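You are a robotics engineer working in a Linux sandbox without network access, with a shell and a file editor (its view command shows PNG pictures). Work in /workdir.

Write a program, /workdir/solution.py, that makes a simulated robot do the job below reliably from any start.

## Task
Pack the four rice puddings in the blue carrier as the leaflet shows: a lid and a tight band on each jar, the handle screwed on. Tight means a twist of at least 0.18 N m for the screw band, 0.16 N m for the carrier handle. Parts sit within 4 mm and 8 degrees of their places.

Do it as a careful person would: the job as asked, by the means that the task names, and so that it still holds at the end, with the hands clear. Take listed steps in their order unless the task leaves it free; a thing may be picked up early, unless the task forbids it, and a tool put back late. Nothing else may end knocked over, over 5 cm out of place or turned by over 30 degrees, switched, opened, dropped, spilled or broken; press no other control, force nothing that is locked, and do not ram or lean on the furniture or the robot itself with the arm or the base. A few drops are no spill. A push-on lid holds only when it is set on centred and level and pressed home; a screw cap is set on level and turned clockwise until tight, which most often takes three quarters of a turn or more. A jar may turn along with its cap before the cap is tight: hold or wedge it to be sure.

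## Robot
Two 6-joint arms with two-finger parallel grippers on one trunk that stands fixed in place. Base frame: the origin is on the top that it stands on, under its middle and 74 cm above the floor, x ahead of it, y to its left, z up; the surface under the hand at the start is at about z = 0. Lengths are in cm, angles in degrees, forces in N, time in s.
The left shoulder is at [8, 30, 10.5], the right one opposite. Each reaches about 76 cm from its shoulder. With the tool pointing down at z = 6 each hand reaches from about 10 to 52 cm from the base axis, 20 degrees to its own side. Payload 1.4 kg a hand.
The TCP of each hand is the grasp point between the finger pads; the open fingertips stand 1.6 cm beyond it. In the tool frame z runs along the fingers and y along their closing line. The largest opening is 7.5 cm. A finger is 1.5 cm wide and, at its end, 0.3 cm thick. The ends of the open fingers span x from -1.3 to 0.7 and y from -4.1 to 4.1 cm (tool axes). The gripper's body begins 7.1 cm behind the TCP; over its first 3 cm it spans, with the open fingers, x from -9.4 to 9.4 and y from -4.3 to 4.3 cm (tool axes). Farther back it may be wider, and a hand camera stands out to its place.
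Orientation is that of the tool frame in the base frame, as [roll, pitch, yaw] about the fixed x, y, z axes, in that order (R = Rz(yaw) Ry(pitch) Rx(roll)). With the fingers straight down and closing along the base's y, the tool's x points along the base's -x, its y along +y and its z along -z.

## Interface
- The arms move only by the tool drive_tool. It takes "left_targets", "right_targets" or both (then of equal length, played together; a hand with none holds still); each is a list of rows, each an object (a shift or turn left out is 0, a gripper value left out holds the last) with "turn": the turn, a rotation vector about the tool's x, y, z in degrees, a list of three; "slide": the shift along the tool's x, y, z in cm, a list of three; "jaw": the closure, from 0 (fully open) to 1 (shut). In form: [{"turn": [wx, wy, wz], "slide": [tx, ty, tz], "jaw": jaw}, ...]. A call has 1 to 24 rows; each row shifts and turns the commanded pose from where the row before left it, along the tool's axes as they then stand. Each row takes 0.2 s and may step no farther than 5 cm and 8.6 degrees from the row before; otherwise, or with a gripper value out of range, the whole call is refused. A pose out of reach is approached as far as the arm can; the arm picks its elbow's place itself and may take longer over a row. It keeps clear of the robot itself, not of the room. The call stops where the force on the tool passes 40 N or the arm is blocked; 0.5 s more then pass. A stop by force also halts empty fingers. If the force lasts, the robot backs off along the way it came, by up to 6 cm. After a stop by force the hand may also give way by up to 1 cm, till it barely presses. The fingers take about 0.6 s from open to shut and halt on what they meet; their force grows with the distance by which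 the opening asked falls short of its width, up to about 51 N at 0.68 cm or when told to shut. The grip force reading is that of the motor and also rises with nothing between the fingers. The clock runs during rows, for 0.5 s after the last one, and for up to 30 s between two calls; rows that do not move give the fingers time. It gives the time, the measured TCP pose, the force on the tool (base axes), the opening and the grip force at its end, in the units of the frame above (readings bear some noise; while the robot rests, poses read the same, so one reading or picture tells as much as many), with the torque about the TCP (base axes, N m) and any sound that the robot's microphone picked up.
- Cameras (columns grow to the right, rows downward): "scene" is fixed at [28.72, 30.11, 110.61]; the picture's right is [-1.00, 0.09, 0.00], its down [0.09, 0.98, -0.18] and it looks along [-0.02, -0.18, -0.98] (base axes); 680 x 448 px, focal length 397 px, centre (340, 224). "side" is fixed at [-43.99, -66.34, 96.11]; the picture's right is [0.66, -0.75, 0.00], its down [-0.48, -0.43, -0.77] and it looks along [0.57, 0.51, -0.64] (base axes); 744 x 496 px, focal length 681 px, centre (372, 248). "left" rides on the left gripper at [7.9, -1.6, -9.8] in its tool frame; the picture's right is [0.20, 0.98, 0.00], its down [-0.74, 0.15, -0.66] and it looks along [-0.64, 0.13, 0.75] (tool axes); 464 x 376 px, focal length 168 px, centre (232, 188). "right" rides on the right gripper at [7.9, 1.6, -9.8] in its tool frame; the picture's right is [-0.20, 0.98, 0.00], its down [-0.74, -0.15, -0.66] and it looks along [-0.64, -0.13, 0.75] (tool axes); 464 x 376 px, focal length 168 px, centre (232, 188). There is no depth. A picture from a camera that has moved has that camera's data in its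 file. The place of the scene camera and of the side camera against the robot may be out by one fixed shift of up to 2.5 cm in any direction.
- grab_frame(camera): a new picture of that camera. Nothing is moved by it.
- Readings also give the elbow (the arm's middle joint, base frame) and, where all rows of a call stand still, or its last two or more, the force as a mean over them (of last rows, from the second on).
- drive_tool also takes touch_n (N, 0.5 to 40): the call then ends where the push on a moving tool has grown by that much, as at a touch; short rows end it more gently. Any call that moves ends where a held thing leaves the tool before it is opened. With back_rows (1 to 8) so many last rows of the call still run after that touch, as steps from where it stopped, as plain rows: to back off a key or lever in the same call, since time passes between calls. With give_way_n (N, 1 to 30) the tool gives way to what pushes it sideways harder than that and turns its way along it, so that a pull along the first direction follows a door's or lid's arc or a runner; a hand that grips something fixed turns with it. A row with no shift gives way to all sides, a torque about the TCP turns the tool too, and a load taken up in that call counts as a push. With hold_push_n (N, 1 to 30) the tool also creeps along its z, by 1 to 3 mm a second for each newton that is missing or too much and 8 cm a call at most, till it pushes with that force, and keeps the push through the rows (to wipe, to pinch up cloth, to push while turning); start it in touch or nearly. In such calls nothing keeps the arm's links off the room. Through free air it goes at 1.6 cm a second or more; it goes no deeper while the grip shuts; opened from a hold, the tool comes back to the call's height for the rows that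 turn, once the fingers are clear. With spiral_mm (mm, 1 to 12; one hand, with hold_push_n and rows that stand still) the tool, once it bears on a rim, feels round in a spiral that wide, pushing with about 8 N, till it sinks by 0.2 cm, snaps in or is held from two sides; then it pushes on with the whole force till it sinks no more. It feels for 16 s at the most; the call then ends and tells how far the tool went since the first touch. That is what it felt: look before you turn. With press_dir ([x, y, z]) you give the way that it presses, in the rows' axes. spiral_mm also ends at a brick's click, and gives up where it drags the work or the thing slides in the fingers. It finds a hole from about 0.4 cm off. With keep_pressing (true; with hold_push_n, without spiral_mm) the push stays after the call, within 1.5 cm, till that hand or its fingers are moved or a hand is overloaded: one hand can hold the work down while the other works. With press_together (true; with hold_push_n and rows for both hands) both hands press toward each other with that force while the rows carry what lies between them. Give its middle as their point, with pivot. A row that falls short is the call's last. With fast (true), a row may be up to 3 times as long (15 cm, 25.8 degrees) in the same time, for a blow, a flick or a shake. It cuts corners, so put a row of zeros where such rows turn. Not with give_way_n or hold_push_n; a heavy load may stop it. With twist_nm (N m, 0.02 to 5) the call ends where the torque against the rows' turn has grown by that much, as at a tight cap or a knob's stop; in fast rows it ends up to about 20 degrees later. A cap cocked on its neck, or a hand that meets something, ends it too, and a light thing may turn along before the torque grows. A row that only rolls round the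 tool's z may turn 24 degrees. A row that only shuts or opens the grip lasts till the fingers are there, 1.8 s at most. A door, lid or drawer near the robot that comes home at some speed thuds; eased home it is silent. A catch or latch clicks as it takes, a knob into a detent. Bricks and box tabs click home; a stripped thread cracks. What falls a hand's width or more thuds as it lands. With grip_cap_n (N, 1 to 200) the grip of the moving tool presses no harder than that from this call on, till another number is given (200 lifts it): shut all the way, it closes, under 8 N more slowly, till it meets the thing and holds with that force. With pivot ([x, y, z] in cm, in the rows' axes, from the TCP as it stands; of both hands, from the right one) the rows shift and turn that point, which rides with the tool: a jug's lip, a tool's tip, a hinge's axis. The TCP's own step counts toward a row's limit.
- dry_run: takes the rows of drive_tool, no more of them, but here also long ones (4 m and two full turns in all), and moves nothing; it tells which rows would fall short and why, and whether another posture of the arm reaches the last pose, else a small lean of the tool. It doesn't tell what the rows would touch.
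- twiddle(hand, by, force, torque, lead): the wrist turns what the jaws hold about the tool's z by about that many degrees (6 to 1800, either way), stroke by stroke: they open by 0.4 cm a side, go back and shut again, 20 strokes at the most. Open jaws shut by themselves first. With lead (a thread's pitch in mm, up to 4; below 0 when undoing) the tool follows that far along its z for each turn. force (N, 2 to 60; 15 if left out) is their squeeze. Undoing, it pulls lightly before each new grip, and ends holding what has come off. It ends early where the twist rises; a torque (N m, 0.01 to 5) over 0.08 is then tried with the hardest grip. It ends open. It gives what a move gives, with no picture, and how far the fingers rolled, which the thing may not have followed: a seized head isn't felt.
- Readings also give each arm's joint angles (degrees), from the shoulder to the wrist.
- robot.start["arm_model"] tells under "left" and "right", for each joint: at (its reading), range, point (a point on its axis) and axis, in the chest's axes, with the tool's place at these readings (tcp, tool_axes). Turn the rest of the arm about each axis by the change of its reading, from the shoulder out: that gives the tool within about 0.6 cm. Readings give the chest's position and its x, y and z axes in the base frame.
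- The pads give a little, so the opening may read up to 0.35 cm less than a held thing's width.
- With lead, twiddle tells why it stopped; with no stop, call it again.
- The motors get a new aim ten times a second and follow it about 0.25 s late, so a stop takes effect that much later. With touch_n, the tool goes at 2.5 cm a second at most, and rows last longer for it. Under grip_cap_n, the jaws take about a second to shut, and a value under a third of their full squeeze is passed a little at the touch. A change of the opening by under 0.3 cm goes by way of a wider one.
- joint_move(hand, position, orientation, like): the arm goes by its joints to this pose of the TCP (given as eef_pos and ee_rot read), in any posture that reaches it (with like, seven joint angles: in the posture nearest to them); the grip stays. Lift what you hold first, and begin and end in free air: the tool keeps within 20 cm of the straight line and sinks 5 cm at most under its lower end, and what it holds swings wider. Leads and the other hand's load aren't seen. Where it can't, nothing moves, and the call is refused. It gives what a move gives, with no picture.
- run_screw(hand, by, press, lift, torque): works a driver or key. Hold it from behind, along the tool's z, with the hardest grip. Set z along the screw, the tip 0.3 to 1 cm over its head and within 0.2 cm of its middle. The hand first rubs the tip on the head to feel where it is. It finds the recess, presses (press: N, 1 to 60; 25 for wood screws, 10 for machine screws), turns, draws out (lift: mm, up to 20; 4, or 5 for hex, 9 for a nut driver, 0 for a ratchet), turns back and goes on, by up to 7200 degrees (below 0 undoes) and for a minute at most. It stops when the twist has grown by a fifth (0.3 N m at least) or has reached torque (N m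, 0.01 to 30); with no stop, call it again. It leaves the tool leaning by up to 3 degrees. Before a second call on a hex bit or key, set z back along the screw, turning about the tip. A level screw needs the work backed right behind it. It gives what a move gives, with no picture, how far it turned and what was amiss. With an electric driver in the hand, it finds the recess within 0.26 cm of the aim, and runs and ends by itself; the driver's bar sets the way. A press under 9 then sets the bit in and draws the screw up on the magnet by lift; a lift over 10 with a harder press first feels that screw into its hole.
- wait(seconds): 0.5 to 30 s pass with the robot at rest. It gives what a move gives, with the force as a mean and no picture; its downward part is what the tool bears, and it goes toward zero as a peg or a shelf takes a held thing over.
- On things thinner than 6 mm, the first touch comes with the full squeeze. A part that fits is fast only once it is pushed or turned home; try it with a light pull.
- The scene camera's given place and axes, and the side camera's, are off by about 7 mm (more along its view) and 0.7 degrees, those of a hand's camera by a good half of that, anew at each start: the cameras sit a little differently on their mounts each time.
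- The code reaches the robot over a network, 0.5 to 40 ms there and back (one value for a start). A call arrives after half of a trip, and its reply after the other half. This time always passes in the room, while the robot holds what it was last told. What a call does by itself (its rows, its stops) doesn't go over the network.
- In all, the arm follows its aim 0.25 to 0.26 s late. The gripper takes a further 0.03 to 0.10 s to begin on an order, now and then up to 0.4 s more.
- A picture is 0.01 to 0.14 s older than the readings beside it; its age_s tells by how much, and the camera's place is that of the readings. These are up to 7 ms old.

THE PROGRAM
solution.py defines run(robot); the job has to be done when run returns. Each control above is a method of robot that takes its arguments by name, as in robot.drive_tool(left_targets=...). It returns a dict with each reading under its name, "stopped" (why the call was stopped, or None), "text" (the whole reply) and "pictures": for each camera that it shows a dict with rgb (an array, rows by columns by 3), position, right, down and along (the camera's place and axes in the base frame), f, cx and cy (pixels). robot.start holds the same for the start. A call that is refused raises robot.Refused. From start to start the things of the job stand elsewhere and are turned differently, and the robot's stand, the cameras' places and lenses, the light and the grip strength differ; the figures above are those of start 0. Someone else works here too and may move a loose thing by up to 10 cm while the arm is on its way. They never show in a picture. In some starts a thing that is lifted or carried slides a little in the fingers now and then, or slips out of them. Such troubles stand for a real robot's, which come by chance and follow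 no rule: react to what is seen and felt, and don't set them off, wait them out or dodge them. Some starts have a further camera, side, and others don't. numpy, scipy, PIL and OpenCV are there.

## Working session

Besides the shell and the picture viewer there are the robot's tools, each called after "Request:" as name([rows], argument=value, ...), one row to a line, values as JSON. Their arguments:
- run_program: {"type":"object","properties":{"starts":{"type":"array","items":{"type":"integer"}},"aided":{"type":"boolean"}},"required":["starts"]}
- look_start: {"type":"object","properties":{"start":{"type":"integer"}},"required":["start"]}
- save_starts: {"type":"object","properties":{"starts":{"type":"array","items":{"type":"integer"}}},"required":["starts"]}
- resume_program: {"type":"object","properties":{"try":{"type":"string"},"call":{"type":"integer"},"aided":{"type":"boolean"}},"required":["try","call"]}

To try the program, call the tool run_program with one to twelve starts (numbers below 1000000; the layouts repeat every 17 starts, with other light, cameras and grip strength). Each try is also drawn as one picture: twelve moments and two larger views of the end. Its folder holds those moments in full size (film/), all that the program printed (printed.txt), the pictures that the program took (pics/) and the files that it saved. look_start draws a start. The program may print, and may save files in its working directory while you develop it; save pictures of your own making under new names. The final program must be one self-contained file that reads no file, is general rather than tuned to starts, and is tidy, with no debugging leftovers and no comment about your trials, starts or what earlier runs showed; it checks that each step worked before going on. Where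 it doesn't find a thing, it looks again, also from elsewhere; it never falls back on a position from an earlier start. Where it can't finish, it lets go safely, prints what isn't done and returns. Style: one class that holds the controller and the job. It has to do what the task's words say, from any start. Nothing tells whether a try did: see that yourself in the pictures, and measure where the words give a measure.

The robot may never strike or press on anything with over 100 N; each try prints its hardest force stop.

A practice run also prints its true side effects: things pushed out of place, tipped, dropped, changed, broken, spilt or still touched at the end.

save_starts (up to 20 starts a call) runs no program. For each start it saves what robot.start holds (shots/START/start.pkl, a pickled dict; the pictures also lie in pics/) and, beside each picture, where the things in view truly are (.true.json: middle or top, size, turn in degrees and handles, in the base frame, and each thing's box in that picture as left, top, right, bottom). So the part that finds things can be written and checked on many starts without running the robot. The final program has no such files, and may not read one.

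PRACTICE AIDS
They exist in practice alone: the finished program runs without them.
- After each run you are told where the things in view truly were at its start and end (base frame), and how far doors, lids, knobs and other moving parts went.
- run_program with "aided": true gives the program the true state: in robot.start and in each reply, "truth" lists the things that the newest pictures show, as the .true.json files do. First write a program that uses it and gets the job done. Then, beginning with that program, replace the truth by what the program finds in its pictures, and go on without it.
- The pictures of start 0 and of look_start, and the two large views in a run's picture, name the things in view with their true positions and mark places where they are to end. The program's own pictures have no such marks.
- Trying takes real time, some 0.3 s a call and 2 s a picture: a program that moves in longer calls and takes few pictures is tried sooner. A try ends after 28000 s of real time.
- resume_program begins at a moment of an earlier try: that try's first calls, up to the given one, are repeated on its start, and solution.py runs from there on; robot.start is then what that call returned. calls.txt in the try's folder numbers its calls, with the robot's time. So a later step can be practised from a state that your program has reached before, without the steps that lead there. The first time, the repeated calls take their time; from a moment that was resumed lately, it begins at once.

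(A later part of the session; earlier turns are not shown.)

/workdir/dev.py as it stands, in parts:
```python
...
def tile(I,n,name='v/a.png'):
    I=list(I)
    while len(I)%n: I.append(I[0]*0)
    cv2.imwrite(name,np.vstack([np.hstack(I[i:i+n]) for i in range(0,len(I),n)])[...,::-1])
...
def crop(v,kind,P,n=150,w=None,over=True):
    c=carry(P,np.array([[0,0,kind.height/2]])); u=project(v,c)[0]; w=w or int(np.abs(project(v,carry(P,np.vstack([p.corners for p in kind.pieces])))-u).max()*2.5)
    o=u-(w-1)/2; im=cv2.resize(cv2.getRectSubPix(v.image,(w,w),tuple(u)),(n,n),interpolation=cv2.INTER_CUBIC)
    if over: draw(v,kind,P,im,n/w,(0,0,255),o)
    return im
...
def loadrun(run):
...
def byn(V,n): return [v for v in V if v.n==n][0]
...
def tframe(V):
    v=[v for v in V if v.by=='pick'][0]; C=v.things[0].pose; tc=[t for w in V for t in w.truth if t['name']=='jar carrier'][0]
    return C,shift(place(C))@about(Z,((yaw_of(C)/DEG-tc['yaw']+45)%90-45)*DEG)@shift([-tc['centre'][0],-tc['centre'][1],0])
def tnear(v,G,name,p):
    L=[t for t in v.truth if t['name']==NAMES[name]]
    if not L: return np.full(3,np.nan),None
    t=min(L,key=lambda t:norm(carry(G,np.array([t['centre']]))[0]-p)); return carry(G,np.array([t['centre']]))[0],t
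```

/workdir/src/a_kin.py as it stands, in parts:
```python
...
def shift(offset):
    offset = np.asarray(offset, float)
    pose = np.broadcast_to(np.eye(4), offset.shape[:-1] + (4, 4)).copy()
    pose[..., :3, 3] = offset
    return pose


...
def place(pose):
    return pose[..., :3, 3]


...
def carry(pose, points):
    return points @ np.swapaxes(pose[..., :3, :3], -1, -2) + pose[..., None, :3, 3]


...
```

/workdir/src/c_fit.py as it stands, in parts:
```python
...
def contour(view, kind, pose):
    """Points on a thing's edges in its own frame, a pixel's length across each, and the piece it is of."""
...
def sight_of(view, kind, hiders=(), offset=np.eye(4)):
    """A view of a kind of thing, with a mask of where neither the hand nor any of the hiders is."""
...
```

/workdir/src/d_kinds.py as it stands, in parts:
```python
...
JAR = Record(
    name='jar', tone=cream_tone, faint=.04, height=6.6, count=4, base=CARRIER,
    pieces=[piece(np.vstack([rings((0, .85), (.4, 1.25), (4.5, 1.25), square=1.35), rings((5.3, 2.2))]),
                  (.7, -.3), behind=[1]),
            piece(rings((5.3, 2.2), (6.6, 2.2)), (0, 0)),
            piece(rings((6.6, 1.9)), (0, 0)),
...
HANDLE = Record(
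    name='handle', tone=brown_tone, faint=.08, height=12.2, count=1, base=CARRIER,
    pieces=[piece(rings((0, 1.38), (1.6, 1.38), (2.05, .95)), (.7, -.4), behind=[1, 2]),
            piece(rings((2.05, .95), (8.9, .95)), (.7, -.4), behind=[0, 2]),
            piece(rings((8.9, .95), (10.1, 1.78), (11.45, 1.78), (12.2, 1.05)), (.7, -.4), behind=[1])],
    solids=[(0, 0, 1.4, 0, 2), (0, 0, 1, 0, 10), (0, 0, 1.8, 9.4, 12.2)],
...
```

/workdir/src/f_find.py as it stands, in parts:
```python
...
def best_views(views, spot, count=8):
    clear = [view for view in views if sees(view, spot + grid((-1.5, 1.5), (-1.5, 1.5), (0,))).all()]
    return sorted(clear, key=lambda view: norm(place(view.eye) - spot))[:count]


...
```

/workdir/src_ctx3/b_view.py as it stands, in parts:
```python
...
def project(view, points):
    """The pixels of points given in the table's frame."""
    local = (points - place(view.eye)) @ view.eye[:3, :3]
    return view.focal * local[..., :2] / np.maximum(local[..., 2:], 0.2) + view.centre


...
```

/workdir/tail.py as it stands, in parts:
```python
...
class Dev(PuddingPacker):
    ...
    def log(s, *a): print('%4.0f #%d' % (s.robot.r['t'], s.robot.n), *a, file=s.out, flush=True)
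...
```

```bash
cd /workdir && for s in 7 15 3 14; do echo == $s; awk '/PICK handle/{p=1} p{print substr($0,1,165)} /SETBACK/{if(p)exit}' runs/013_start$s/log.txt | head -34; done
```

```text
== 7
 838 #544 PICK handle left lean 32 cost 0.8 [ 36.12 -10.84   0.97] seat 0 [36.49 21.53  2.7 ] [-53.  33. -26.  47.   0.   0.]
 842 #547   measure handle 0.88 n111 [-0.1   0.2  -0.02] tilt 0.1 TRUE d[ 0.17 -0.23  0.05] z7.1 tilt 0 yaw 5.0
 847 #551   grip 3.44 35.4 [-0.15 -0.25  0.09]
 852 #555   hold 0.53 n105 [-0.08  0.01 -0.05] [-0.5 -2.2 -0. ] gap 3.44 tilt 1.6 TRUE d[ 0.35 -0.06 -0.01] z11.3 tilt 2 yaw 39.0
 852 #555   carrier 0.80 n56 [ 0.02 -0.04 -0.  ] 0.1 [([38.2, 21.4, 2.0], -61.0)]
 853 #556     low cmd 1.70 [-0.08 -0.02  1.49] F [1.0, 0.4, -0.1]
 854 #557     low cmd 1.20 [ 0.   -0.02  1.38] F [1.4, -0.2, 1.1]
 856 #558     low cmd -0.45 [ 0.34 -0.08  0.75] F [-0.1, 0.3, 6.4]
 866 #560     stir [ 0.67 -0.23  0.69] F [0.2, 0.5, 4.1]
 866 #560   lower False
 867 #562   hold 0.57 n108 [-0.3   0.02 -0.19] [-0.3 -4.1 -0. ] gap 3.46 tilt 2.2 TRUE d[0.31 0.02 0.17] z11.4 tilt 9 yaw 39.0
 867 #562   carrier 0.72 n60 [-0.11 -0.1  -0.  ] -0.6 [([38.2, 21.4, 2.0], -61.0)]
 869 #563     low cmd 1.70 [0.1  0.   1.55] F [-0.6, -0.3, -2.1]
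 870 #564     low cmd 1.20 [ 0.15 -0.01  1.41] F [0.5, -0.8, 0.6]
 871 #565     low cmd 1.40 [ 0.11 -0.01  1.41] F [0.5, -0.4, 0.6]
 873 #566     low cmd -0.45 [0.03 0.01 0.65] F [0.5, 0.2, 5.6]
 882 #568     stir [ 0.42 -0.18  0.61] F [-0.5, 0.0, 3.9]
 882 #568   lower False
 884 #570   hold 0.59 n110 [-0.42  0.02 -0.22] [-0.2 -3.  -0. ] gap 3.47 tilt 1.1 TRUE d[-0.08 -0.01  0.21] z11.6 tilt 14 yaw 38.0
 884 #570   carrier 0.91 n52 [ 0.03  0.05 -0.  ] 0.2 [([38.2, 21.4, 2.0], -61.0)]
 885 #571     low cmd 1.70 [-0.11 -0.05  1.51] F [1.9, -0.4, 0.9]
 886 #572     low cmd 1.20 [-0.14 -0.06  1.19] F [1.2, 0.1, 0.3]
 887 #573     low cmd 1.19 [-0.09 -0.07  1.16] F [0.0, -0.1, 0.8]
 889 #574     low cmd -0.45 [ 0.02 -0.11  0.64] F [-0.9, -0.3, 4.7]
 899 #576     stir [ 0.48 -0.2   0.58] F [0.7, 0.5, 3.9]
 899 #576   lower False
 900 #578   hold 0.46 n114 [-0.54  0.03 -0.32] [-0.1 -4.3 -0. ] gap 3.47 tilt 1.8 TRUE d[-0.23  0.05  0.41] z11.9 tilt 17 yaw 39.0
 900 #578   carrier 0.84 n51 [ 0.04  0.01 -0.  ] 0.0 [([38.2, 21.4, 2.0], -61.0)]
 902 #579     low cmd 1.70 [-0.06 -0.01  1.69] F [-0.8, 1.0, -0.8]
 903 #580     low cmd 1.20 [ 0.11 -0.07  1.48] F [0.2, 0.0, 0.6]
 904 #581     low cmd 1.40 [0.07 0.04 1.37] F [-1.6, 0.0, -2.0]
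 906 #582     low cmd -0.45 [ 0.04  0.03 -0.57] F [1.6, -0.7, 0.4]
 906 #582   lower True
 910 #583   stroke left None 90 total 90 z 14.21 M [0.04, -0.02, 0.03] F [-1.9, 0.6, -2.4] 3.47
== 15
 724 #504 PICK handle left lean 32 cost 0.5 [36.91 -9.57  1.  ] seat 0 [36.89 15.9   2.7 ] [-53.  29. -20.  46.  -2.   3.]
 729 #507   measure handle 0.92 n111 [-0.07  0.12 -0.01] tilt 0.2 TRUE d[-0.09 -0.16  0.01] z7.1 tilt 0 yaw -108.0
 733 #510   grip 3.46 35.5 [-0.11  0.13  0.06]
 738 #514   hold 0.77 n103 [ 0.18 -0.   -0.05] [ 0.1 -1.2  0.1] gap 3.46 tilt 0.6 TRUE d[ 0.23 -0.17 -0.01] z11.3 tilt 1 yaw -74.0
 738 #514   carrier 0.92 n85 [-0.09  0.04 -0.  ] -0.0 [([36.5, 15.9, 2.0], -99.0)]
 739 #515     low cmd 1.70 [-0.13 -0.09  1.62] F [-1.1, 0.4, -0.8]
 740 #516     low cmd 1.20 [-0.15 -0.06  1.34] F [3.9, -1.4, 2.4]
 741 #517     low cmd 1.34 [-0.13 -0.04  1.32] F [-1.2, -0.8, -0.3]
 742 #518     low cmd 1.32 [-0.12 -0.01  1.3 ] F [-0.5, 0.1, -0.5]
 744 #519     low cmd -0.45 [ 0.38 -0.24  0.65] F [0.3, -0.4, 4.4]
 754 #521     stir [ 0.72 -0.42  0.61] F [-0.2, 0.7, 4.5]
 754 #521   lower False
 756 #523   hold 0.68 n104 [ 0.05  0.   -0.07] [-0.2 -1.3 -0.1] gap 3.46 tilt 0.4 TRUE d[-0.19  0.11  0.11] z11.5 tilt 8 yaw -75.0
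 756 #523   carrier 0.88 n86 [ 0.22 -0.1  -0.  ] -0.2 [([36.5, 15.9, 2.0], -99.0)]
 757 #524     low cmd 1.70 [0.02 0.04 1.68] F [-0.2, 0.7, 0.7]
 758 #525     low cmd 1.20 [ 0.16 -0.    1.31] F [0.3, -0.2, 0.8]
 759 #526     low cmd 1.31 [-0.03  0.07  1.08] F [1.2, -0.3, 0.0]
 761 #527     low cmd -0.45 [ 0.37 -0.12  0.67] F [0.9, -0.5, 4.7]
 770 #529     stir [ 0.7  -0.39  0.61] F [-0.4, 0.8, 1.6]
 770 #529   lower False
 772 #531   hold 0.59 n103 [ 0.    0.   -0.17] [-0.1 -0.  -0.1] gap 3.46 tilt 1.2 TRUE d[-0.43  0.13  0.22] z11.6 tilt 12 yaw -76.0
 772 #531   carrier 0.86 n86 [ 0.04  0.08 -0.  ] 0.2 [([36.5, 15.9, 2.0], -99.0)]
 773 #532     low cmd 1.70 [ 0.01 -0.04  1.67] F [0.1, -1.7, -2.1]
 774 #533     low cmd 1.20 [-0.01 -0.03  1.17] F [0.6, -0.6, 0.1]
 776 #534     low cmd -0.45 [ 0.25 -0.16  0.6 ] F [0.5, 0.4, 4.2]
 786 #536     stir [ 0.52 -0.38  0.57] F [-0.5, 0.6, 2.3]
 786 #536   lower False
 788 #538   hold 0.51 n105 [-0.07  0.01 -0.08] [-0.8 -2.  -0.1] gap 3.45 tilt 2.4 TRUE d[-0.49  0.31  0.26] z12.0 tilt 16 yaw -78.0
 788 #538   carrier 0.88 n77 [-0.33 -0.04 -0.  ] -0.3 [([36.5, 15.9, 2.0], -99.0)]
 789 #539     low cmd 1.70 [0.05 0.07 1.76] F [-4.8, 1.4, -3.4]
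 790 #540     low cmd 1.20 [ 0.05 -0.02  1.38] F [2.5, -2.1, 2.3]
 792 #541     low cmd -0.45 [ 0.06  0.01 -0.4 ] F [0.2, 0.1, -1.0]
 792 #541   lower True
 796 #542   stroke left None 90 total 90 z 14.12 M [-0.01, 0.0, 0.0] F [-0.1, -0.2, -0.9] 3.45
== 3
 617 #410 PICK handle right lean 58 cost 3.0 [ 14.34 -24.68   1.49] seat 0 [35.69  3.39  2.7 ] [ 68.  17.  31.  67.  -7. -15.]
 625 #415   measure handle 0.74 n142 [ 0.09 -0.09  0.02] tilt 87.8 TRUE d[-0.07  0.18 -0.14] z1.6 tilt 87 yaw 175.0
 632 #420   grip 5.58 0.0 [-0.14  0.1   0.02]
 632 #420 SETBACK RuntimeError('the fingers missed the handle')
== 14
 626 #399 PICK handle right lean 24 cost 0.1 [ 51.69 -32.69  -0.  ] seat 0 [34.55 -7.28  2.7 ] [ -3.  27. -16.  52.  -1.   4.]
 631 #402   measure handle 0.87 n104 [-0.07 -0.03 -0.02] tilt 0.1 TRUE d[ 0.02 -0.11  0.02] z6.1 tilt 0 yaw -146.0
 635 #405   grip 3.47 35.2 [-0.23 -0.12  0.03]
 640 #409   hold 0.76 n96 [ 0.22  0.01 -0.08] [-0.4 -0.5 -0.1] gap 3.47 tilt 0.3 TRUE d[-0.01 -0.03  0.03] z11.2 tilt 1 yaw -96.0
 640 #409   carrier 0.90 n64 [ 0.02  0.07 -0.  ] -0.2 [([35.5, -7.0, 2.0], -90.0)]
 642 #410     low cmd 1.70 [ 0.1  -0.18  1.56] F [1.2, 1.1, -0.3]
 643 #411     low cmd 1.20 [ 0.07 -0.17  1.09] F [1.1, 0.1, 0.8]
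 644 #412     low cmd 1.09 [ 0.01 -0.02  1.04] F [1.1, 0.6, 0.2]
 645 #413     low cmd -0.45 [-0.08  0.02  0.04] F [0.9, 0.8, 2.0]
 645 #413   lower True
 649 #414   stroke right None 94 total 94 z 14.46 M [-0.29, 0.31, 0.11] F [-1.7, -1.9, -3.1] 3.48
 652 #417   measure handle 0.71 n102 [-0.01 -0.   -0.03] tilt 0.7 TRUE d[-0.06 -0.04  0.17] z9.4 tilt 0 yaw 170.0
 658 #421   carrier 0.79 n56 [-0.05  0.   -0.  ] 0.2 [([35.5, -7.0, 2.0], -90.0)]
 662 #423   grip 3.48 35.6 [0.19 0.02 0.21]
 670 #425   stroke right None 174 total 268 z 14.46 M [-0.21, 0.06, 0.04] F [-1.1, -0.6, 1.0] 3.5
 678 #428   grip 3.47 35.8 [0.03 0.26 0.06]
 685 #430   stroke right None 173 total 441 z 14.27 M [-0.46, 0.38, 0.03] F [0.9, 0.8, 2.4] 3.48
 694 #434   grip 3.47 34.7 [ 0.07  0.16 -0.08]
 701 #436   stroke right None 174 total 616 z 14.03 M [-0.07, -0.02, 0.1] F [-0.8, -0.3, 0.4] 3.47
 709 #439   grip 3.44 36.1 [ 0.09  0.19 -0.01]
 716 #441   stroke right None 174 total 789 z 14.06 M [-0.43, 0.42, 0.07] F [1.8, 1.2, 2.1] 3.44
 724 #444   grip 3.48 35.6 [ 0.1   0.13 -0.07]
 731 #446   stroke right None 174 total 964 z 13.91 M [-0.23, 0.11, 0.01] F [-0.2, -1.6, 0.1] 3.48
 739 #449   grip 3.47 35.1 [0.1  0.16 0.03]
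 746 #451   stroke right None 174 total 1138 z 13.94 M [-0.4, 0.23, 0.04] F [-0.5, -0.2, 1.1] 3.48
 754 #454   grip 3.49 35.0 [ 0.07  0.22 -0.03]
 761 #456   stroke right None 174 total 1312 z 13.82 M [-0.29, 0.15, 0.06] F [1.4, -0.7, 1.2] 3.49
 769 #459   grip 3.48 36.3 [ 0.08  0.18 -0.07]
 774 #460    ! ['stopped in row 21 (right hand): the torque grew by the amount asked; the commanded pose is now the measured one']
 774 #460   stroke right stopped in r 120 total 1432 z 13.82 M [0.03, 0.04, -0.11] F [1.2, 1.5, 0.7] 3.47
 781 #463   grip 3.42 34.7 [0.03 0.21 0.01]
 782 #464    ! ['stopped in row 3 (right hand): the torque grew by the amount asked; the commanded pose is now the measured one']
 782 #464   stroke right stopped in r 5 total 1437 z 13.90 M [0.13, -0.06, -0.26] F [-2.2, -1.4, -1.8] 3.42
 784 #467   carrier 0.89 n52 [0.04 0.01 0.  ] -0.2 [([35.5, -7.0, 2.0], -90.0)]
```

```bash
cd /workdir && for s in 0 11 ; do awk '/PICK handle/{p=1} p{print substr($0,1,165)} /SETBACK/{if(p)exit}' runs/013_start$s/log.txt | head -34; done;  awk '/PICK handle/{p++} p==2{print substr($0,1,165)}' runs/013_start3/log.txt | head -14; cat > t17.py <<'E'
from dev import *
I=[]
for run,ns in (('013_start7',(555,562)),('013_start15',(514,)),('013_start14',(409,))):
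  A,V=loadrun(run); C0,G=tframe(V)
  for n in ns:
    v=byn(V,n); p,t=tnear(v,G,'handle',place(v.tool)); u=project(v,p[None])[0].round().astype(int); o=u-[40,45]; k=5
    im=v.image[o[1]:o[1]+160,o[0]:o[0]+80].astype(float); im=(255*np.clip(im/200,0,1)**.7).astype(np.uint8)
    im=cv2.resize(im,None,fx=k,fy=k,interpolation=cv2.INTER_CUBIC)
    P=[t for t in V[[i for i,w in enumerate(V) if w is v][0]+1].things if t.kind is HANDLE][0].pose
    if n==409: P=shift(p-6.1*Z)
    for u in project(v,np.vstack([carry(P,contour(v,HANDLE,P)[0]),carry(C0,np.array([[0,0,4.]]))])): cv2.circle(im,tuple(((u-o+.5)*k-.5).round().astype(int).tolist()),1,(0,255,0),-1)
    I.append(im[::-1,::-1])
tile(I,4)
E
python t17.py
```

```text
 809 #566 PICK handle right lean 72 cost 7.4 [ 34.25 -31.92   1.55] seat 0 [28.16 12.12  2.7 ] [-29.  30.   3.  71.   4.  61.]
 814 #571   measure handle 0.61 n146 [-0.03 -0.12 -0.01] tilt 86.5 TRUE d[-0.48  0.19 -0.21] z1.7 tilt 87 yaw 2.0
 820 #574   grip 1.85 38.0 [-0.41  0.25  0.42]
 829 #579   hold 0.87 n92 [ 0.13 -0.    0.34] [-0.3  3.2 -0.1] gap 1.85 tilt 4.0 TRUE d[ 0.13 -0.23  0.07] z11.9 tilt 3 yaw 175.0
 829 #579 SETBACK RuntimeError('the carrier is not where it was')
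 691 #443 PICK handle right lean 80 cost 8.5 [ 40.75 -40.59   1.69] seat 0 [34.73  3.43  2.7 ] [-36.  37. -12.  66.   5.  49.]
 697 #448   measure handle 0.75 n140 [ 0.05 -0.    0.  ] tilt 87.4 TRUE d[-0.03  0.02 -0.27] z1.7 tilt 87 yaw 4.0
 702 #451   grip 1.89 32.5 [-0.21  0.23  0.02]
 712 #456   hold 0.83 n94 [-0.22 -0.02  0.39] [0.  2.7 0.2] gap 1.89 tilt 3.0 TRUE d[-0.04  0.22  0.25] z12.2 tilt 1 yaw -121.0
 712 #456 SETBACK RuntimeError('the carrier is not where it was')
 902 #654 PICK handle right lean 72 cost 5.8 [ 14.38 -24.77   1.58] seat 0 [35.67  3.36  2.7 ] [ 65.   1.  42.  59.  -5. -20.]
 915 #657   measure handle 0.75 n147 [0.05 0.01 0.02] tilt 88.0 TRUE d[-0.1   0.16 -0.21] z1.6 tilt 87 yaw 175.0
 920 #660   grip 1.88 33.2 [ 0.05 -0.15  0.1 ]
 926 #664   hold 0.58 n84 [-0.05 -0.    0.29] [-0.2  0.8  0.2] gap 1.88 tilt 1.8 TRUE d[ 0.04 -0.07  0.22] z12.0 tilt 2 yaw 171.0
 926 #664   carrier 0.40 n19 [-0.23 -0.14 -0.  ] -0.4 [([36.7, 3.5, 2.0], -97.0)]
 928 #665     low cmd 1.70 [-0.12 -0.04  1.48] F [-3.5, -1.8, 0.3]
 929 #666     low cmd 1.20 [-0.1  -0.03  1.24] F [-0.3, 0.4, 2.1]
 931 #667     low cmd -0.45 [ 0.2   0.12 -0.09] F [1.2, 1.5, 0.5]
 931 #667   lower True
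 932 #668   stroke right None 0 total 0 z 9.49 M [0.02, -0.09, 0.1] F [2.3, 2.0, -1.2] 1.87
 934 #671   measure handle 0.71 n163 [ 0.08 -0.03 -0.02] tilt 1.3 TRUE d[-0.16 -0.08  0.12] z9.4 tilt 0 yaw 170.0
 938 #674   carrier 0.51 n71 [ 0.31 -0.05 -0.  ] 0.1 [([36.7, 3.4, 2.0], -97.0)]
 942 #676   grip 3.49 32.8 [ 0.18 -0.02  0.08]
 950 #678   stroke right None 143 total 143 z 14.33 M [-0.3, 0.02, 0.0] F [-1.3, 0.0, 0.4] 3.45
```

View /workdir/v/a.png

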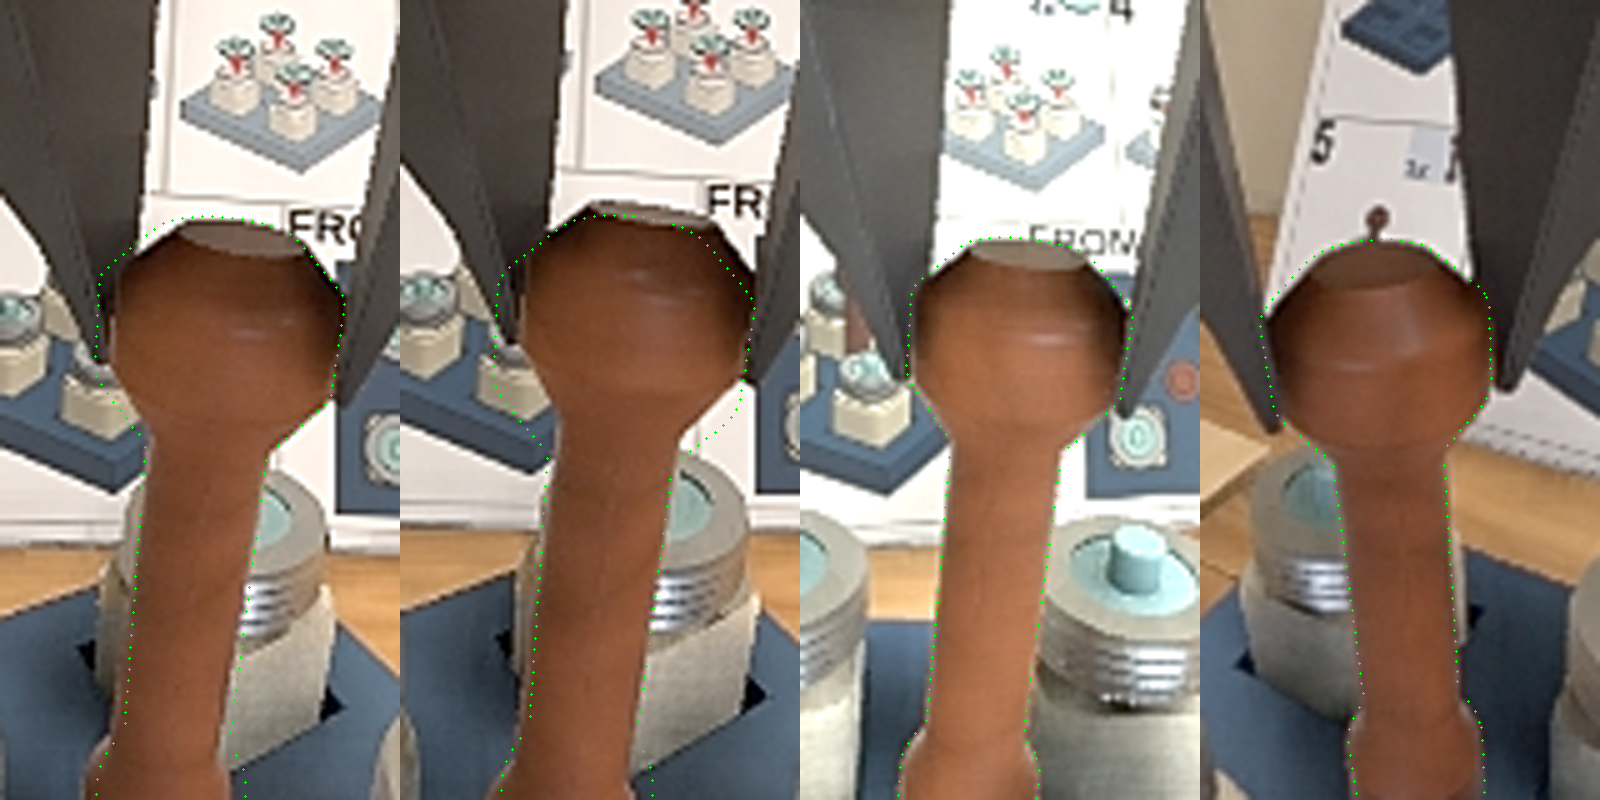

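```bash
cd /workdir && python - <<'E'
import re,glob,numpy as np
for f in sorted(glob.glob('runs/013*/log.txt')):
    first=False
    for l in open(f):
        if 'PICK' in l: pick=' '.join(l.split('PICK')[1].split()[:4]); first=True
        m=re.search(r'hold .*TRUE d\[(.*?)\]',l)
        if m:
            d=np.array(m.group(1).split(),float)
            if np.linalg.norm(d)>.55 and first: print(f[9:17],pick,l.strip()[:140]); first=False
        if '!' in l and 'torque grew' not in l: print(f[9:17],pick,l.strip()[:170])
E
echo; grep -B7 -m2 "carrier is not" runs/013_start13/log.txt | cut -c1-160
```

```text
start0/l lid right lean 26 248 #189    ! ['stopped in row 12 (right hand): the held thing left the tool; the commanded pose is now the measured one']
start0/l band right lean 26 481 #351    ! ['stopped in row 5 (right hand): the held thing left the tool; the commanded pose is now the measured one']
start0/l band right lean 26 564 #396    ! ["stopped in row 6 (right hand): the force on the tool changed by as much as was asked; the commanded pose now lies on the row's line, as far along as the t
start1/l jar left lean 36 175 #134   hold 0.59 n201 [ 0.06 -0.01 -0.26] [-0.1  2.9  0.4] gap 5.19 tilt 4.7 TRUE d[-0.14 -0.06 -0.66] z5.7 tilt 3 yaw -81.0
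start1/l jar left lean -30 207 #167   hold 0.58 n271 [-0.24  0.01 -0.3 ] [-0.9 -4.2 -0.8] gap 5.15 tilt 5.6 TRUE d[ 0.15  0.08 -2.1 ] z3.3 tilt 1 yaw -134.0
start1/l band left lean 26 954 #661   hold 0.85 n133 [-0.15 -0.01  0.05] [0.4 4.6 0. ] gap 5.16 tilt 4.9 TRUE d[-0.   -0.56 -0.  ] z10.2 tilt 5 yaw 165.0
start1/l band left lean 26 1114 #756   hold 0.86 n127 [-0.26 -0.    0.19] [ 0.6 11.1 -0.1] gap 5.21 tilt 3.7 TRUE d[-0.05 -0.63 -0.08] z10.0 tilt 4 yaw 139.0
start12/ jar right lean 45 203 #153   hold 0.67 n196 [-0.19 -0.    0.38] [-0.  -2.7  0.5] gap 5.16 tilt 1.4 TRUE d[ 0.41 -0.09 -1.23] z6.0 tilt 5 yaw -84.0
start12/ jar left lean 20 356 #239    ! ['stopped in row 9 (left hand): the held thing left the tool; the commanded pose is now the measured one']
start12/ jar right lean 36 422 #292   hold 0.69 n207 [ 0.13 -0.01 -0.38] [-0.   6.3  0.7] gap 5.22 tilt 7.1 TRUE d[-1.57  0.33 -0.68] z5.9 tilt 74 yaw -81.0
start12/ lid right lean 34 956 #618   hold 0.80 n51 [-0.13  0.   -0.01] [ 0.2 -3.2 -0. ] gap 1.28 tilt 0.1 TRUE d[-0.18 -0.36  0.46] z10.4 tilt 4 yaw -34.0
start14/ jar left lean 28 215 #155   hold 0.64 n208 [ 0.04  0.01 -0.28] [-0.4 11.7 -1. ] gap 5.15 tilt 12.9 TRUE d[-0.07  0.57  0.39] z7.2 tilt 2 yaw -179.0
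start15/ jar left lean 45 199 #150    ! ['stopped in row 8 (left hand): the held thing left the tool; the commanded pose is now the measured one']
start15/ handle left lean 32 788 #538   hold 0.51 n105 [-0.07  0.01 -0.08] [-0.8 -2.  -0.1] gap 3.45 tilt 2.4 TRUE d[-0.49  0.31  0.26] z12.0 tilt 16 yaw -78.0
start2/l jar left lean 20 151 #110    ! ['stopped in row 9 (left hand): the held thing left the tool; the commanded pose is now the measured one']
start3/l lid right lean 34 293 #227   hold 0.73 n51 [ 0.01  0.   -0.  ] [-0.1  0.5  0.1] gap 1.29 tilt 0.8 TRUE d[-0.08 -0.31  0.51] z10.7 tilt 1 yaw 130.0

 169 #119     low cmd -0.45 [ 0.01 -0.06  0.07] F [0.4, -1.1, 0.7]
 169 #119   lower True
 172 #122   measure jar 0.60 n229 [-0.07 -0.05  0.02] tilt 0.5 TRUE d[ 0.06  0.04 -0.02] z4.3 tilt 0 yaw 0.0
 172 #122 PICK jar left lean 20 cost 1.2 [19.99  6.18  0.02] seat 1 [30.56 -3.38  1.  ] [-61.  -3.  36.  43.  12. -42.]
 174 #125   measure jar 0.66 n232 [ 0.02 -0.03  0.02] tilt 0.1 TRUE d[-0.15 -0.06 -0.04] z3.3 tilt 0 yaw -17.0
 180 #129   grip 5.18 45.5 [ 0.08 -0.16  0.02]
 185 #133   hold 0.61 n199 [-0.28  0.    0.04] [ 0.2 -0.9 -0.2] gap 5.18 tilt 0.3 TRUE d[-0.18 -0.14 -0.1 ] z7.1 tilt 2 yaw -91.0
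 185 #133 SETBACK RuntimeError('the carrier is not where it was')
--
 233 #177   measure jar 0.61 n955 [-0.05  0.06  0.2 ] tilt 3.4 TRUE d[-0.09  0.03 -0.19] z4.3 tilt 0 yaw 0.0
 233 #177   measure jar 0.63 n885 [-0.02  0.06  0.05] tilt 0.8 TRUE d[-0.02  0.   -0.05] z4.3 tilt 0 yaw -89.0
 233 #177 STOCK bo(35,22 t0 0.88) bo(35,-36 t0 0.84) ha(42,-35 t0 0.83) ja(51,20 t19 0.77) ja(16,6 t0 0.67) li(17,-31 t0 0.87) li(47,-28 t0 0.86) li(21,-19 t0 0
 233 #177 PICK jar left lean 20 cost 1.1 [15.91  5.76  0.01] seat 1 [30.61 -3.35  1.  ] [-66.  -9.  42.  38.  -3.   4.]
 249 #180   measure jar 0.57 n225 [ 0.06 -0.11  0.01] tilt 0.1 TRUE d[-0.11  0.02 -0.02] z3.3 tilt 0 yaw -68.0
 254 #183   grip 5.21 46.7 [ 0.13 -0.12 -0.02]
 258 #187   hold 0.64 n199 [-0.31 -0.    0.1 ] [ 0.2 -1.2  0.2] gap 5.21 tilt 0.2 TRUE d[-0.12 -0.07  0.01] z7.3 tilt 1 yaw -90.0
 258 #187 SETBACK RuntimeError('the carrier is not where it was')
```

```bash
cd /workdir && grep -v "low cmd\|stroke\|grip\|!" runs/013_start12/log.txt | cut -c1-150 | sed -n '1,75p'
```

```text
  91 #82 STOCK bo(35,-26 t0 0.87) bo(36,32 t0 0.83) ha(36,-44 t0 0.81) ja(45,46 t14 0.72) ja(28,45 t0 0.70) ja(26,27 t0 0.69) ja(40,36 t0 0.65) li(31,
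  91 #82 PICK jar left lean 28 cost 0.6 [44.88 46.12  0.66] seat 2 [44.53  0.39  1.  ] [ 26.  26.  -1.  48.   4. -33.]
 116 #85   measure jar 0.74 n226 [-0.01 -0.13 -0.  ] tilt 14.2 TRUE d[-0.3   0.27  0.04] z3.9 tilt 14 yaw -119.0
 126 #92   hold 0.66 n184 [-0.12  0.01 -0.26] [ 0.4 -1.6 -1.3] gap 5.18 tilt 1.6 TRUE d[ 0.09  0.17 -0.06] z6.5 tilt 2 yaw -174.0
 126 #92   carrier 0.88 n318 [ 0.09 -0.01  0.01] -0.1 [([39.7, 4.6, 2.0], -175.0)]
 133 #98   lower True
 137 #101   measure jar 0.63 n231 [-0.05 -0.02  0.01] tilt 0.1 TRUE d[ 0.06  0.   -0.01] z4.3 tilt 0 yaw -173.0
 137 #101 PICK jar left lean 20 cost 0.9 [40.5  36.06  1.  ] seat 3 [43.76  9.53  1.  ] [  9.  10.  20.  42.  10. -26.]
 140 #104   measure jar 0.74 n234 [-0.05 -0.09  0.02] tilt 0.1 TRUE d[-0.28  0.17 -0.02] z4.3 tilt 0 yaw -53.0
 150 #112   hold 0.66 n196 [-0.1   0.01 -0.04] [-0.2 -0.  -0.8] gap 5.17 tilt 0.9 TRUE d[ 0.11  0.11 -0.06] z7.3 tilt 1 yaw -84.0
 150 #112   carrier 0.89 n201 [-0.02 -0.    0.02] -0.1 [([39.7, 4.6, 2.0], -175.0)]
 157 #118   lower True
 160 #121   measure jar 0.65 n236 [-0.01 -0.03 -0.02] tilt 0.5 TRUE d[0.   0.03 0.02] z4.3 tilt 0 yaw -83.0
 160 #121 PICK jar left lean 20 cost 1.1 [27.96 44.95  1.01] seat 0 [35.43 -0.48  1.  ] [ 37.  -7.  37.  44. -13.  44.]
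 163 #124   measure jar 0.70 n233 [0.06 0.05 0.02] tilt 0.1 TRUE d[-0.43 -0.05 -0.02] z4.3 tilt 0 yaw -90.0
 174 #131   hold 0.66 n194 [-0.42  0.02  0.02] [-0.2  1.5 -2.5] gap 5.21 tilt 2.9 TRUE d[-0.07 -0.1  -0.05] z6.9 tilt 2 yaw -177.0
 174 #131   carrier 0.83 n139 [ 0.11 -0.02  0.01] 0.1 [([39.7, 4.6, 2.0], -175.0)]
 182 #138   lower True
 184 #141   measure jar 0.68 n241 [0.01 0.   0.1 ] tilt 2.6 TRUE d[ 0.1  -0.26 -0.1 ] z4.3 tilt 0 yaw -175.0
 184 #141 PICK jar right lean 45 cost 2.1 [26.07 27.35  1.01] seat 1 [34.68  8.65  1.  ] [ 71.  45. -24.  23.  -2.   4.]
 194 #146   measure jar 0.72 n198 [ 0.01 -0.11 -0.01] tilt 0.1 TRUE d[-0.14 -0.01  0.01] z4.3 tilt 0 yaw -24.0
 203 #153   hold 0.67 n196 [-0.19 -0.    0.38] [-0.  -2.7  0.5] gap 5.16 tilt 1.4 TRUE d[ 0.41 -0.09 -1.23] z6.0 tilt 5 yaw -84.0
 203 #153   carrier 0.68 n207 [-0.1  0.  -0. ] -0.7 [([39.7, 4.6, 2.0], -175.0)]
 217 #158     stir [ 0.06 -0.1   1.39] F [-1.1, -1.1, -0.1]
 228 #161     stir [-0.   -0.06  1.35] F [-2.0, -1.7, 2.1]
 228 #161   lower False
 230 #163   hold 0.71 n178 [-0.25  0.01  0.8 ] [-0.5 -9.7 -0.1] gap 5.16 tilt 6.9 TRUE d[ 0.76 -0.1  -1.62] z5.6 tilt 6 yaw -86.0
 230 #163   carrier 0.68 n208 [0.08 0.05 0.  ] -0.0 [([39.7, 4.6, 2.0], -175.0)]
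 245 #168     stir [-0.05 -0.04  2.07] F [-0.6, -1.0, 3.2]
 245 #168   lower False
 246 #170   hold 0.58 n199 [-0.21 -0.01  0.06] [-0.1  5.5  0.9] gap 5.16 tilt 15.2 TRUE d[-0.04  0.17 -0.86] z5.7 tilt 13 yaw -85.0
 246 #170   carrier 0.78 n208 [-0.19 -0.04 -0.01] 0.7 [([39.7, 4.5, 2.0], -174.0)]
 265 #177     stir [ 0.06 -0.05  0.99] F [-0.3, 0.7, 0.5]
 265 #177   lower False
 267 #179   hold 0.61 n207 [-0.31 -0.03 -0.27] [ 0.7 11.   1.3] gap 5.16 tilt 5.4 TRUE d[-0.35  0.16 -0.55] z6.3 tilt 2 yaw -85.0
 267 #179   carrier 0.80 n199 [ 0.26 -0.06 -0.  ] -0.5 [([39.7, 4.5, 2.0], -174.0)]
 282 #184     stir [ 0.43 -0.07  1.94] F [-0.3, 1.7, -0.2]
 282 #184   lower False
 283 #185 SETBACK RuntimeError('the jar does not go into its place')
 287 #188   hold 0.78 n208 [-0.14 -0.01 -0.82] [0.4 4.3 0.8] gap 5.16 tilt 5.6 TRUE d[-0.35 -0.23 -0.  ] z5.9 tilt 7 yaw -24.0
 293 #192   lower True
 334 #230   carrier 0.75 n1386 [-0.26  0.03  0.03] 1.1 [([39.7, 4.5, 2.0], -174.0)]
 334 #230   measure jar 0.63 n827 [-0.14 -0.01  0.31] tilt 3.8 TRUE d[-0.13  0.03 -0.31] z4.3 tilt 0 yaw -173.0
 334 #230   measure jar 0.63 n966 [-0.05 -0.02  0.46] tilt 1.4 TRUE d[-0.03  0.02 -0.46] z4.3 tilt 0 yaw -174.0
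 334 #230   measure jar 0.62 n923 [-0.06 -0.05  0.26] tilt 3.3 TRUE d[-0.12  0.07 -0.26] z4.3 tilt 0 yaw -83.0
 334 #230 STOCK bo(35,-26 t0 0.86) bo(36,32 t0 0.83) ha(36,-44 t0 0.82) ja(28,24 t0 0.69) li(31,-10 t0 0.87) li(16,-15 t6 0.84) li(15,5 t0 0.82) li(28
 334 #230 PICK jar left lean 20 cost 1.8 [27.92 24.1   1.01] seat 1 [34.42  8.58  1.  ] [-14. -18.  46.  41.  -3.  11.]
 348 #233   measure jar 0.66 n232 [0.06 0.02 0.02] tilt 0.1 TRUE d[-0.22 -0.07 -0.03] z4.3 tilt 0 yaw -23.0
 356 #239 SETBACK RuntimeError('the jar has slipped out')
 392 #275   carrier 0.73 n1363 [-0.01 -0.01  0.02] 0.0 [([39.7, 4.5, 2.0], -174.0)]
 392 #275   measure jar 0.64 n839 [-0.12  0.09  0.24] tilt 4.3 TRUE d[-0.13  0.06 -0.23] z4.3 tilt 0 yaw -173.0
 392 #275   measure jar 0.65 n958 [0.01 0.03 0.45] tilt 0.5 TRUE d[-0.04 -0.1  -0.45] z4.3 tilt 0 yaw -174.0
 392 #275   measure jar 0.62 n924 [ 0.04 -0.06  0.35] tilt 1.9 TRUE d[-0.14  0.09 -0.35] z4.3 tilt 0 yaw -83.0
 392 #275 STOCK bo(35,-26 t0 0.88) bo(36,32 t0 0.84) ha(36,-44 t0 0.80) ja(29,16 t30 0.59) li(28,-36 t3 0.87) li(31,-10 t0 0.85) li(15,5 t0 0.81) li(1
 392 #275 PICK jar right lean 36 cost 1.2 [28.68 15.6   1.52] seat 1 [34.41  8.57  1.  ] [ 78.  36.  -7.  27. -43.  12.]
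 408 #278   measure jar 0.56 n220 [ 0.55 -0.23 -0.  ] tilt 30.0 TRUE d[-0.76 -0.85 -1.18] z3.2 tilt 90 yaw -46.0
 408 #278 PICK jar right lean 28 cost 0.8 [29.23 15.37  1.52] seat 1 [34.41  8.57  1.  ] [ 74.  42. -23.  46. -26. -10.]
 410 #281   measure jar 0.51 n239 [-0.68  0.04 -0.  ] tilt 30.0 TRUE d[-0.05 -0.82 -1.17] z3.2 tilt 90 yaw -46.0
 410 #281 PICK jar right lean 36 cost 1.2 [28.55 15.41  1.51] seat 1 [34.41  8.57  1.  ] [ 78.  36.  -5.  26. -43.  11.]
 412 #284   measure jar 0.56 n212 [0.43 0.21 0.  ] tilt 30.0 TRUE d[-0.47 -1.   -1.18] z3.2 tilt 90 yaw -46.0
 422 #292   hold 0.69 n207 [ 0.13 -0.01 -0.38] [-0.   6.3  0.7] gap 5.22 tilt 7.1 TRUE d[-1.57  0.33 -0.68] z5.9 tilt 74 yaw -81.0
 422 #292   carrier 0.69 n194 [ 0.27 -0.39  0.  ] 2.0 [([39.9, 4.1, 2.0], -173.0)]
 439 #299     stir [0.48 0.18 1.51] F [0.7, 1.0, -0.6]
 439 #299   lower False
 440 #301   hold 0.68 n203 [ 0.04 -0.01  0.28] [0.2 3.6 1. ] gap 5.22 tilt 2.9 TRUE d[-1.   -0.22 -1.54] z6.2 tilt 81 yaw -81.0
 440 #301   carrier 0.78 n215 [ 0.18 -0.04 -0.01] -1.2 [([39.9, 4.1, 2.0], -173.0)]
 456 #308     stir [0.42 0.1  1.72] F [0.7, 0.2, -0.6]
 456 #308   lower False
 458 #310   hold 0.57 n203 [ 0.15 -0.01 -0.11] [0.6 7.  0.7] gap 5.21 tilt 3.6 TRUE d[-1.16 -0.15 -1.12] z5.3 tilt 77 yaw -82.0
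 458 #310   carrier 0.71 n209 [-0.02  0.05 -0.01] 0.3 [([39.9, 4.1, 2.0], -173.0)]
 473 #316     stir [0.46 0.05 1.64] F [1.1, 1.6, -0.5]
 473 #316   lower False
 474 #318   hold 0.66 n202 [ 0.28 -0.01  0.29] [0.4 6.4 0.2] gap 5.21 tilt 1.3 TRUE d[-1.13 -0.15 -1.7 ] z5.8 tilt 81 yaw -81.0
 474 #318   carrier 0.75 n215 [ 0.05  0.   -0.01] -0.4 [([39.9, 4.1, 2.0], -173.0)]
 490 #325     stir [0.53 0.16 1.89] F [0.6, 0.2, 0.1]
```

```bash
cd /workdir
cat > t18.py <<'E'
from dev import *
I=[]
for run,ns in (('013_start1',(134,167)),('013_start12',(92,153,170,292)),('013_start14',(155,)),('013_start13',(133,))):
  A,V=loadrun(run)
  for n in ns:
    v=byn(V,n); o=np.array([172,100]); k=3.3
    im=cv2.resize(v.image[o[1]:o[1]+130,o[0]:o[0]+120],None,fx=k,fy=k,interpolation=cv2.INTER_CUBIC)
    I.append(im[::-1,::-1])
tile(I,4)
I=[]
for run,n in (('013_start2',146),('013_start12',275),('013_start15',190)):
  A,V=loadrun(run); C0,G=tframe(V); W=[v for v in V if n-36<v.n<=n and v.by=='tour']
  t=[t for v in W for t in v.truth if t['name']=='pudding jar' and t['tilt']>40][0]; p=carry(G,np.array([t['centre']]))[0]; print(t)
  for v in best_views(W,p,7): I.append(crop(v,JAR,shift(p-3.3*Z),220,over=False))
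tile(I,7,'v/b.png')
E
python t18.py
```

```text
{'name': 'pudding jar', 'centre': [45.5, 26.5, 2.9], 'size': [5.2, 5.2, 6.6], 'yaw': 77.0, 'tilt': 83, 'foot_top_z': [0.0, 5.9]}
{'name': 'pudding jar', 'centre': [27.3, 15.5, 3.2], 'size': [5.2, 5.2, 6.6], 'yaw': -46.0, 'tilt': 90, 'foot_top_z': [-0.4, 6.7]}
{'name': 'pudding jar', 'centre': [51.4, 35.0, 3.1], 'size': [5.2, 5.2, 6.6], 'yaw': 172.0, 'tilt': 90, 'foot_top_z': [-0.3, 6.5]}
```

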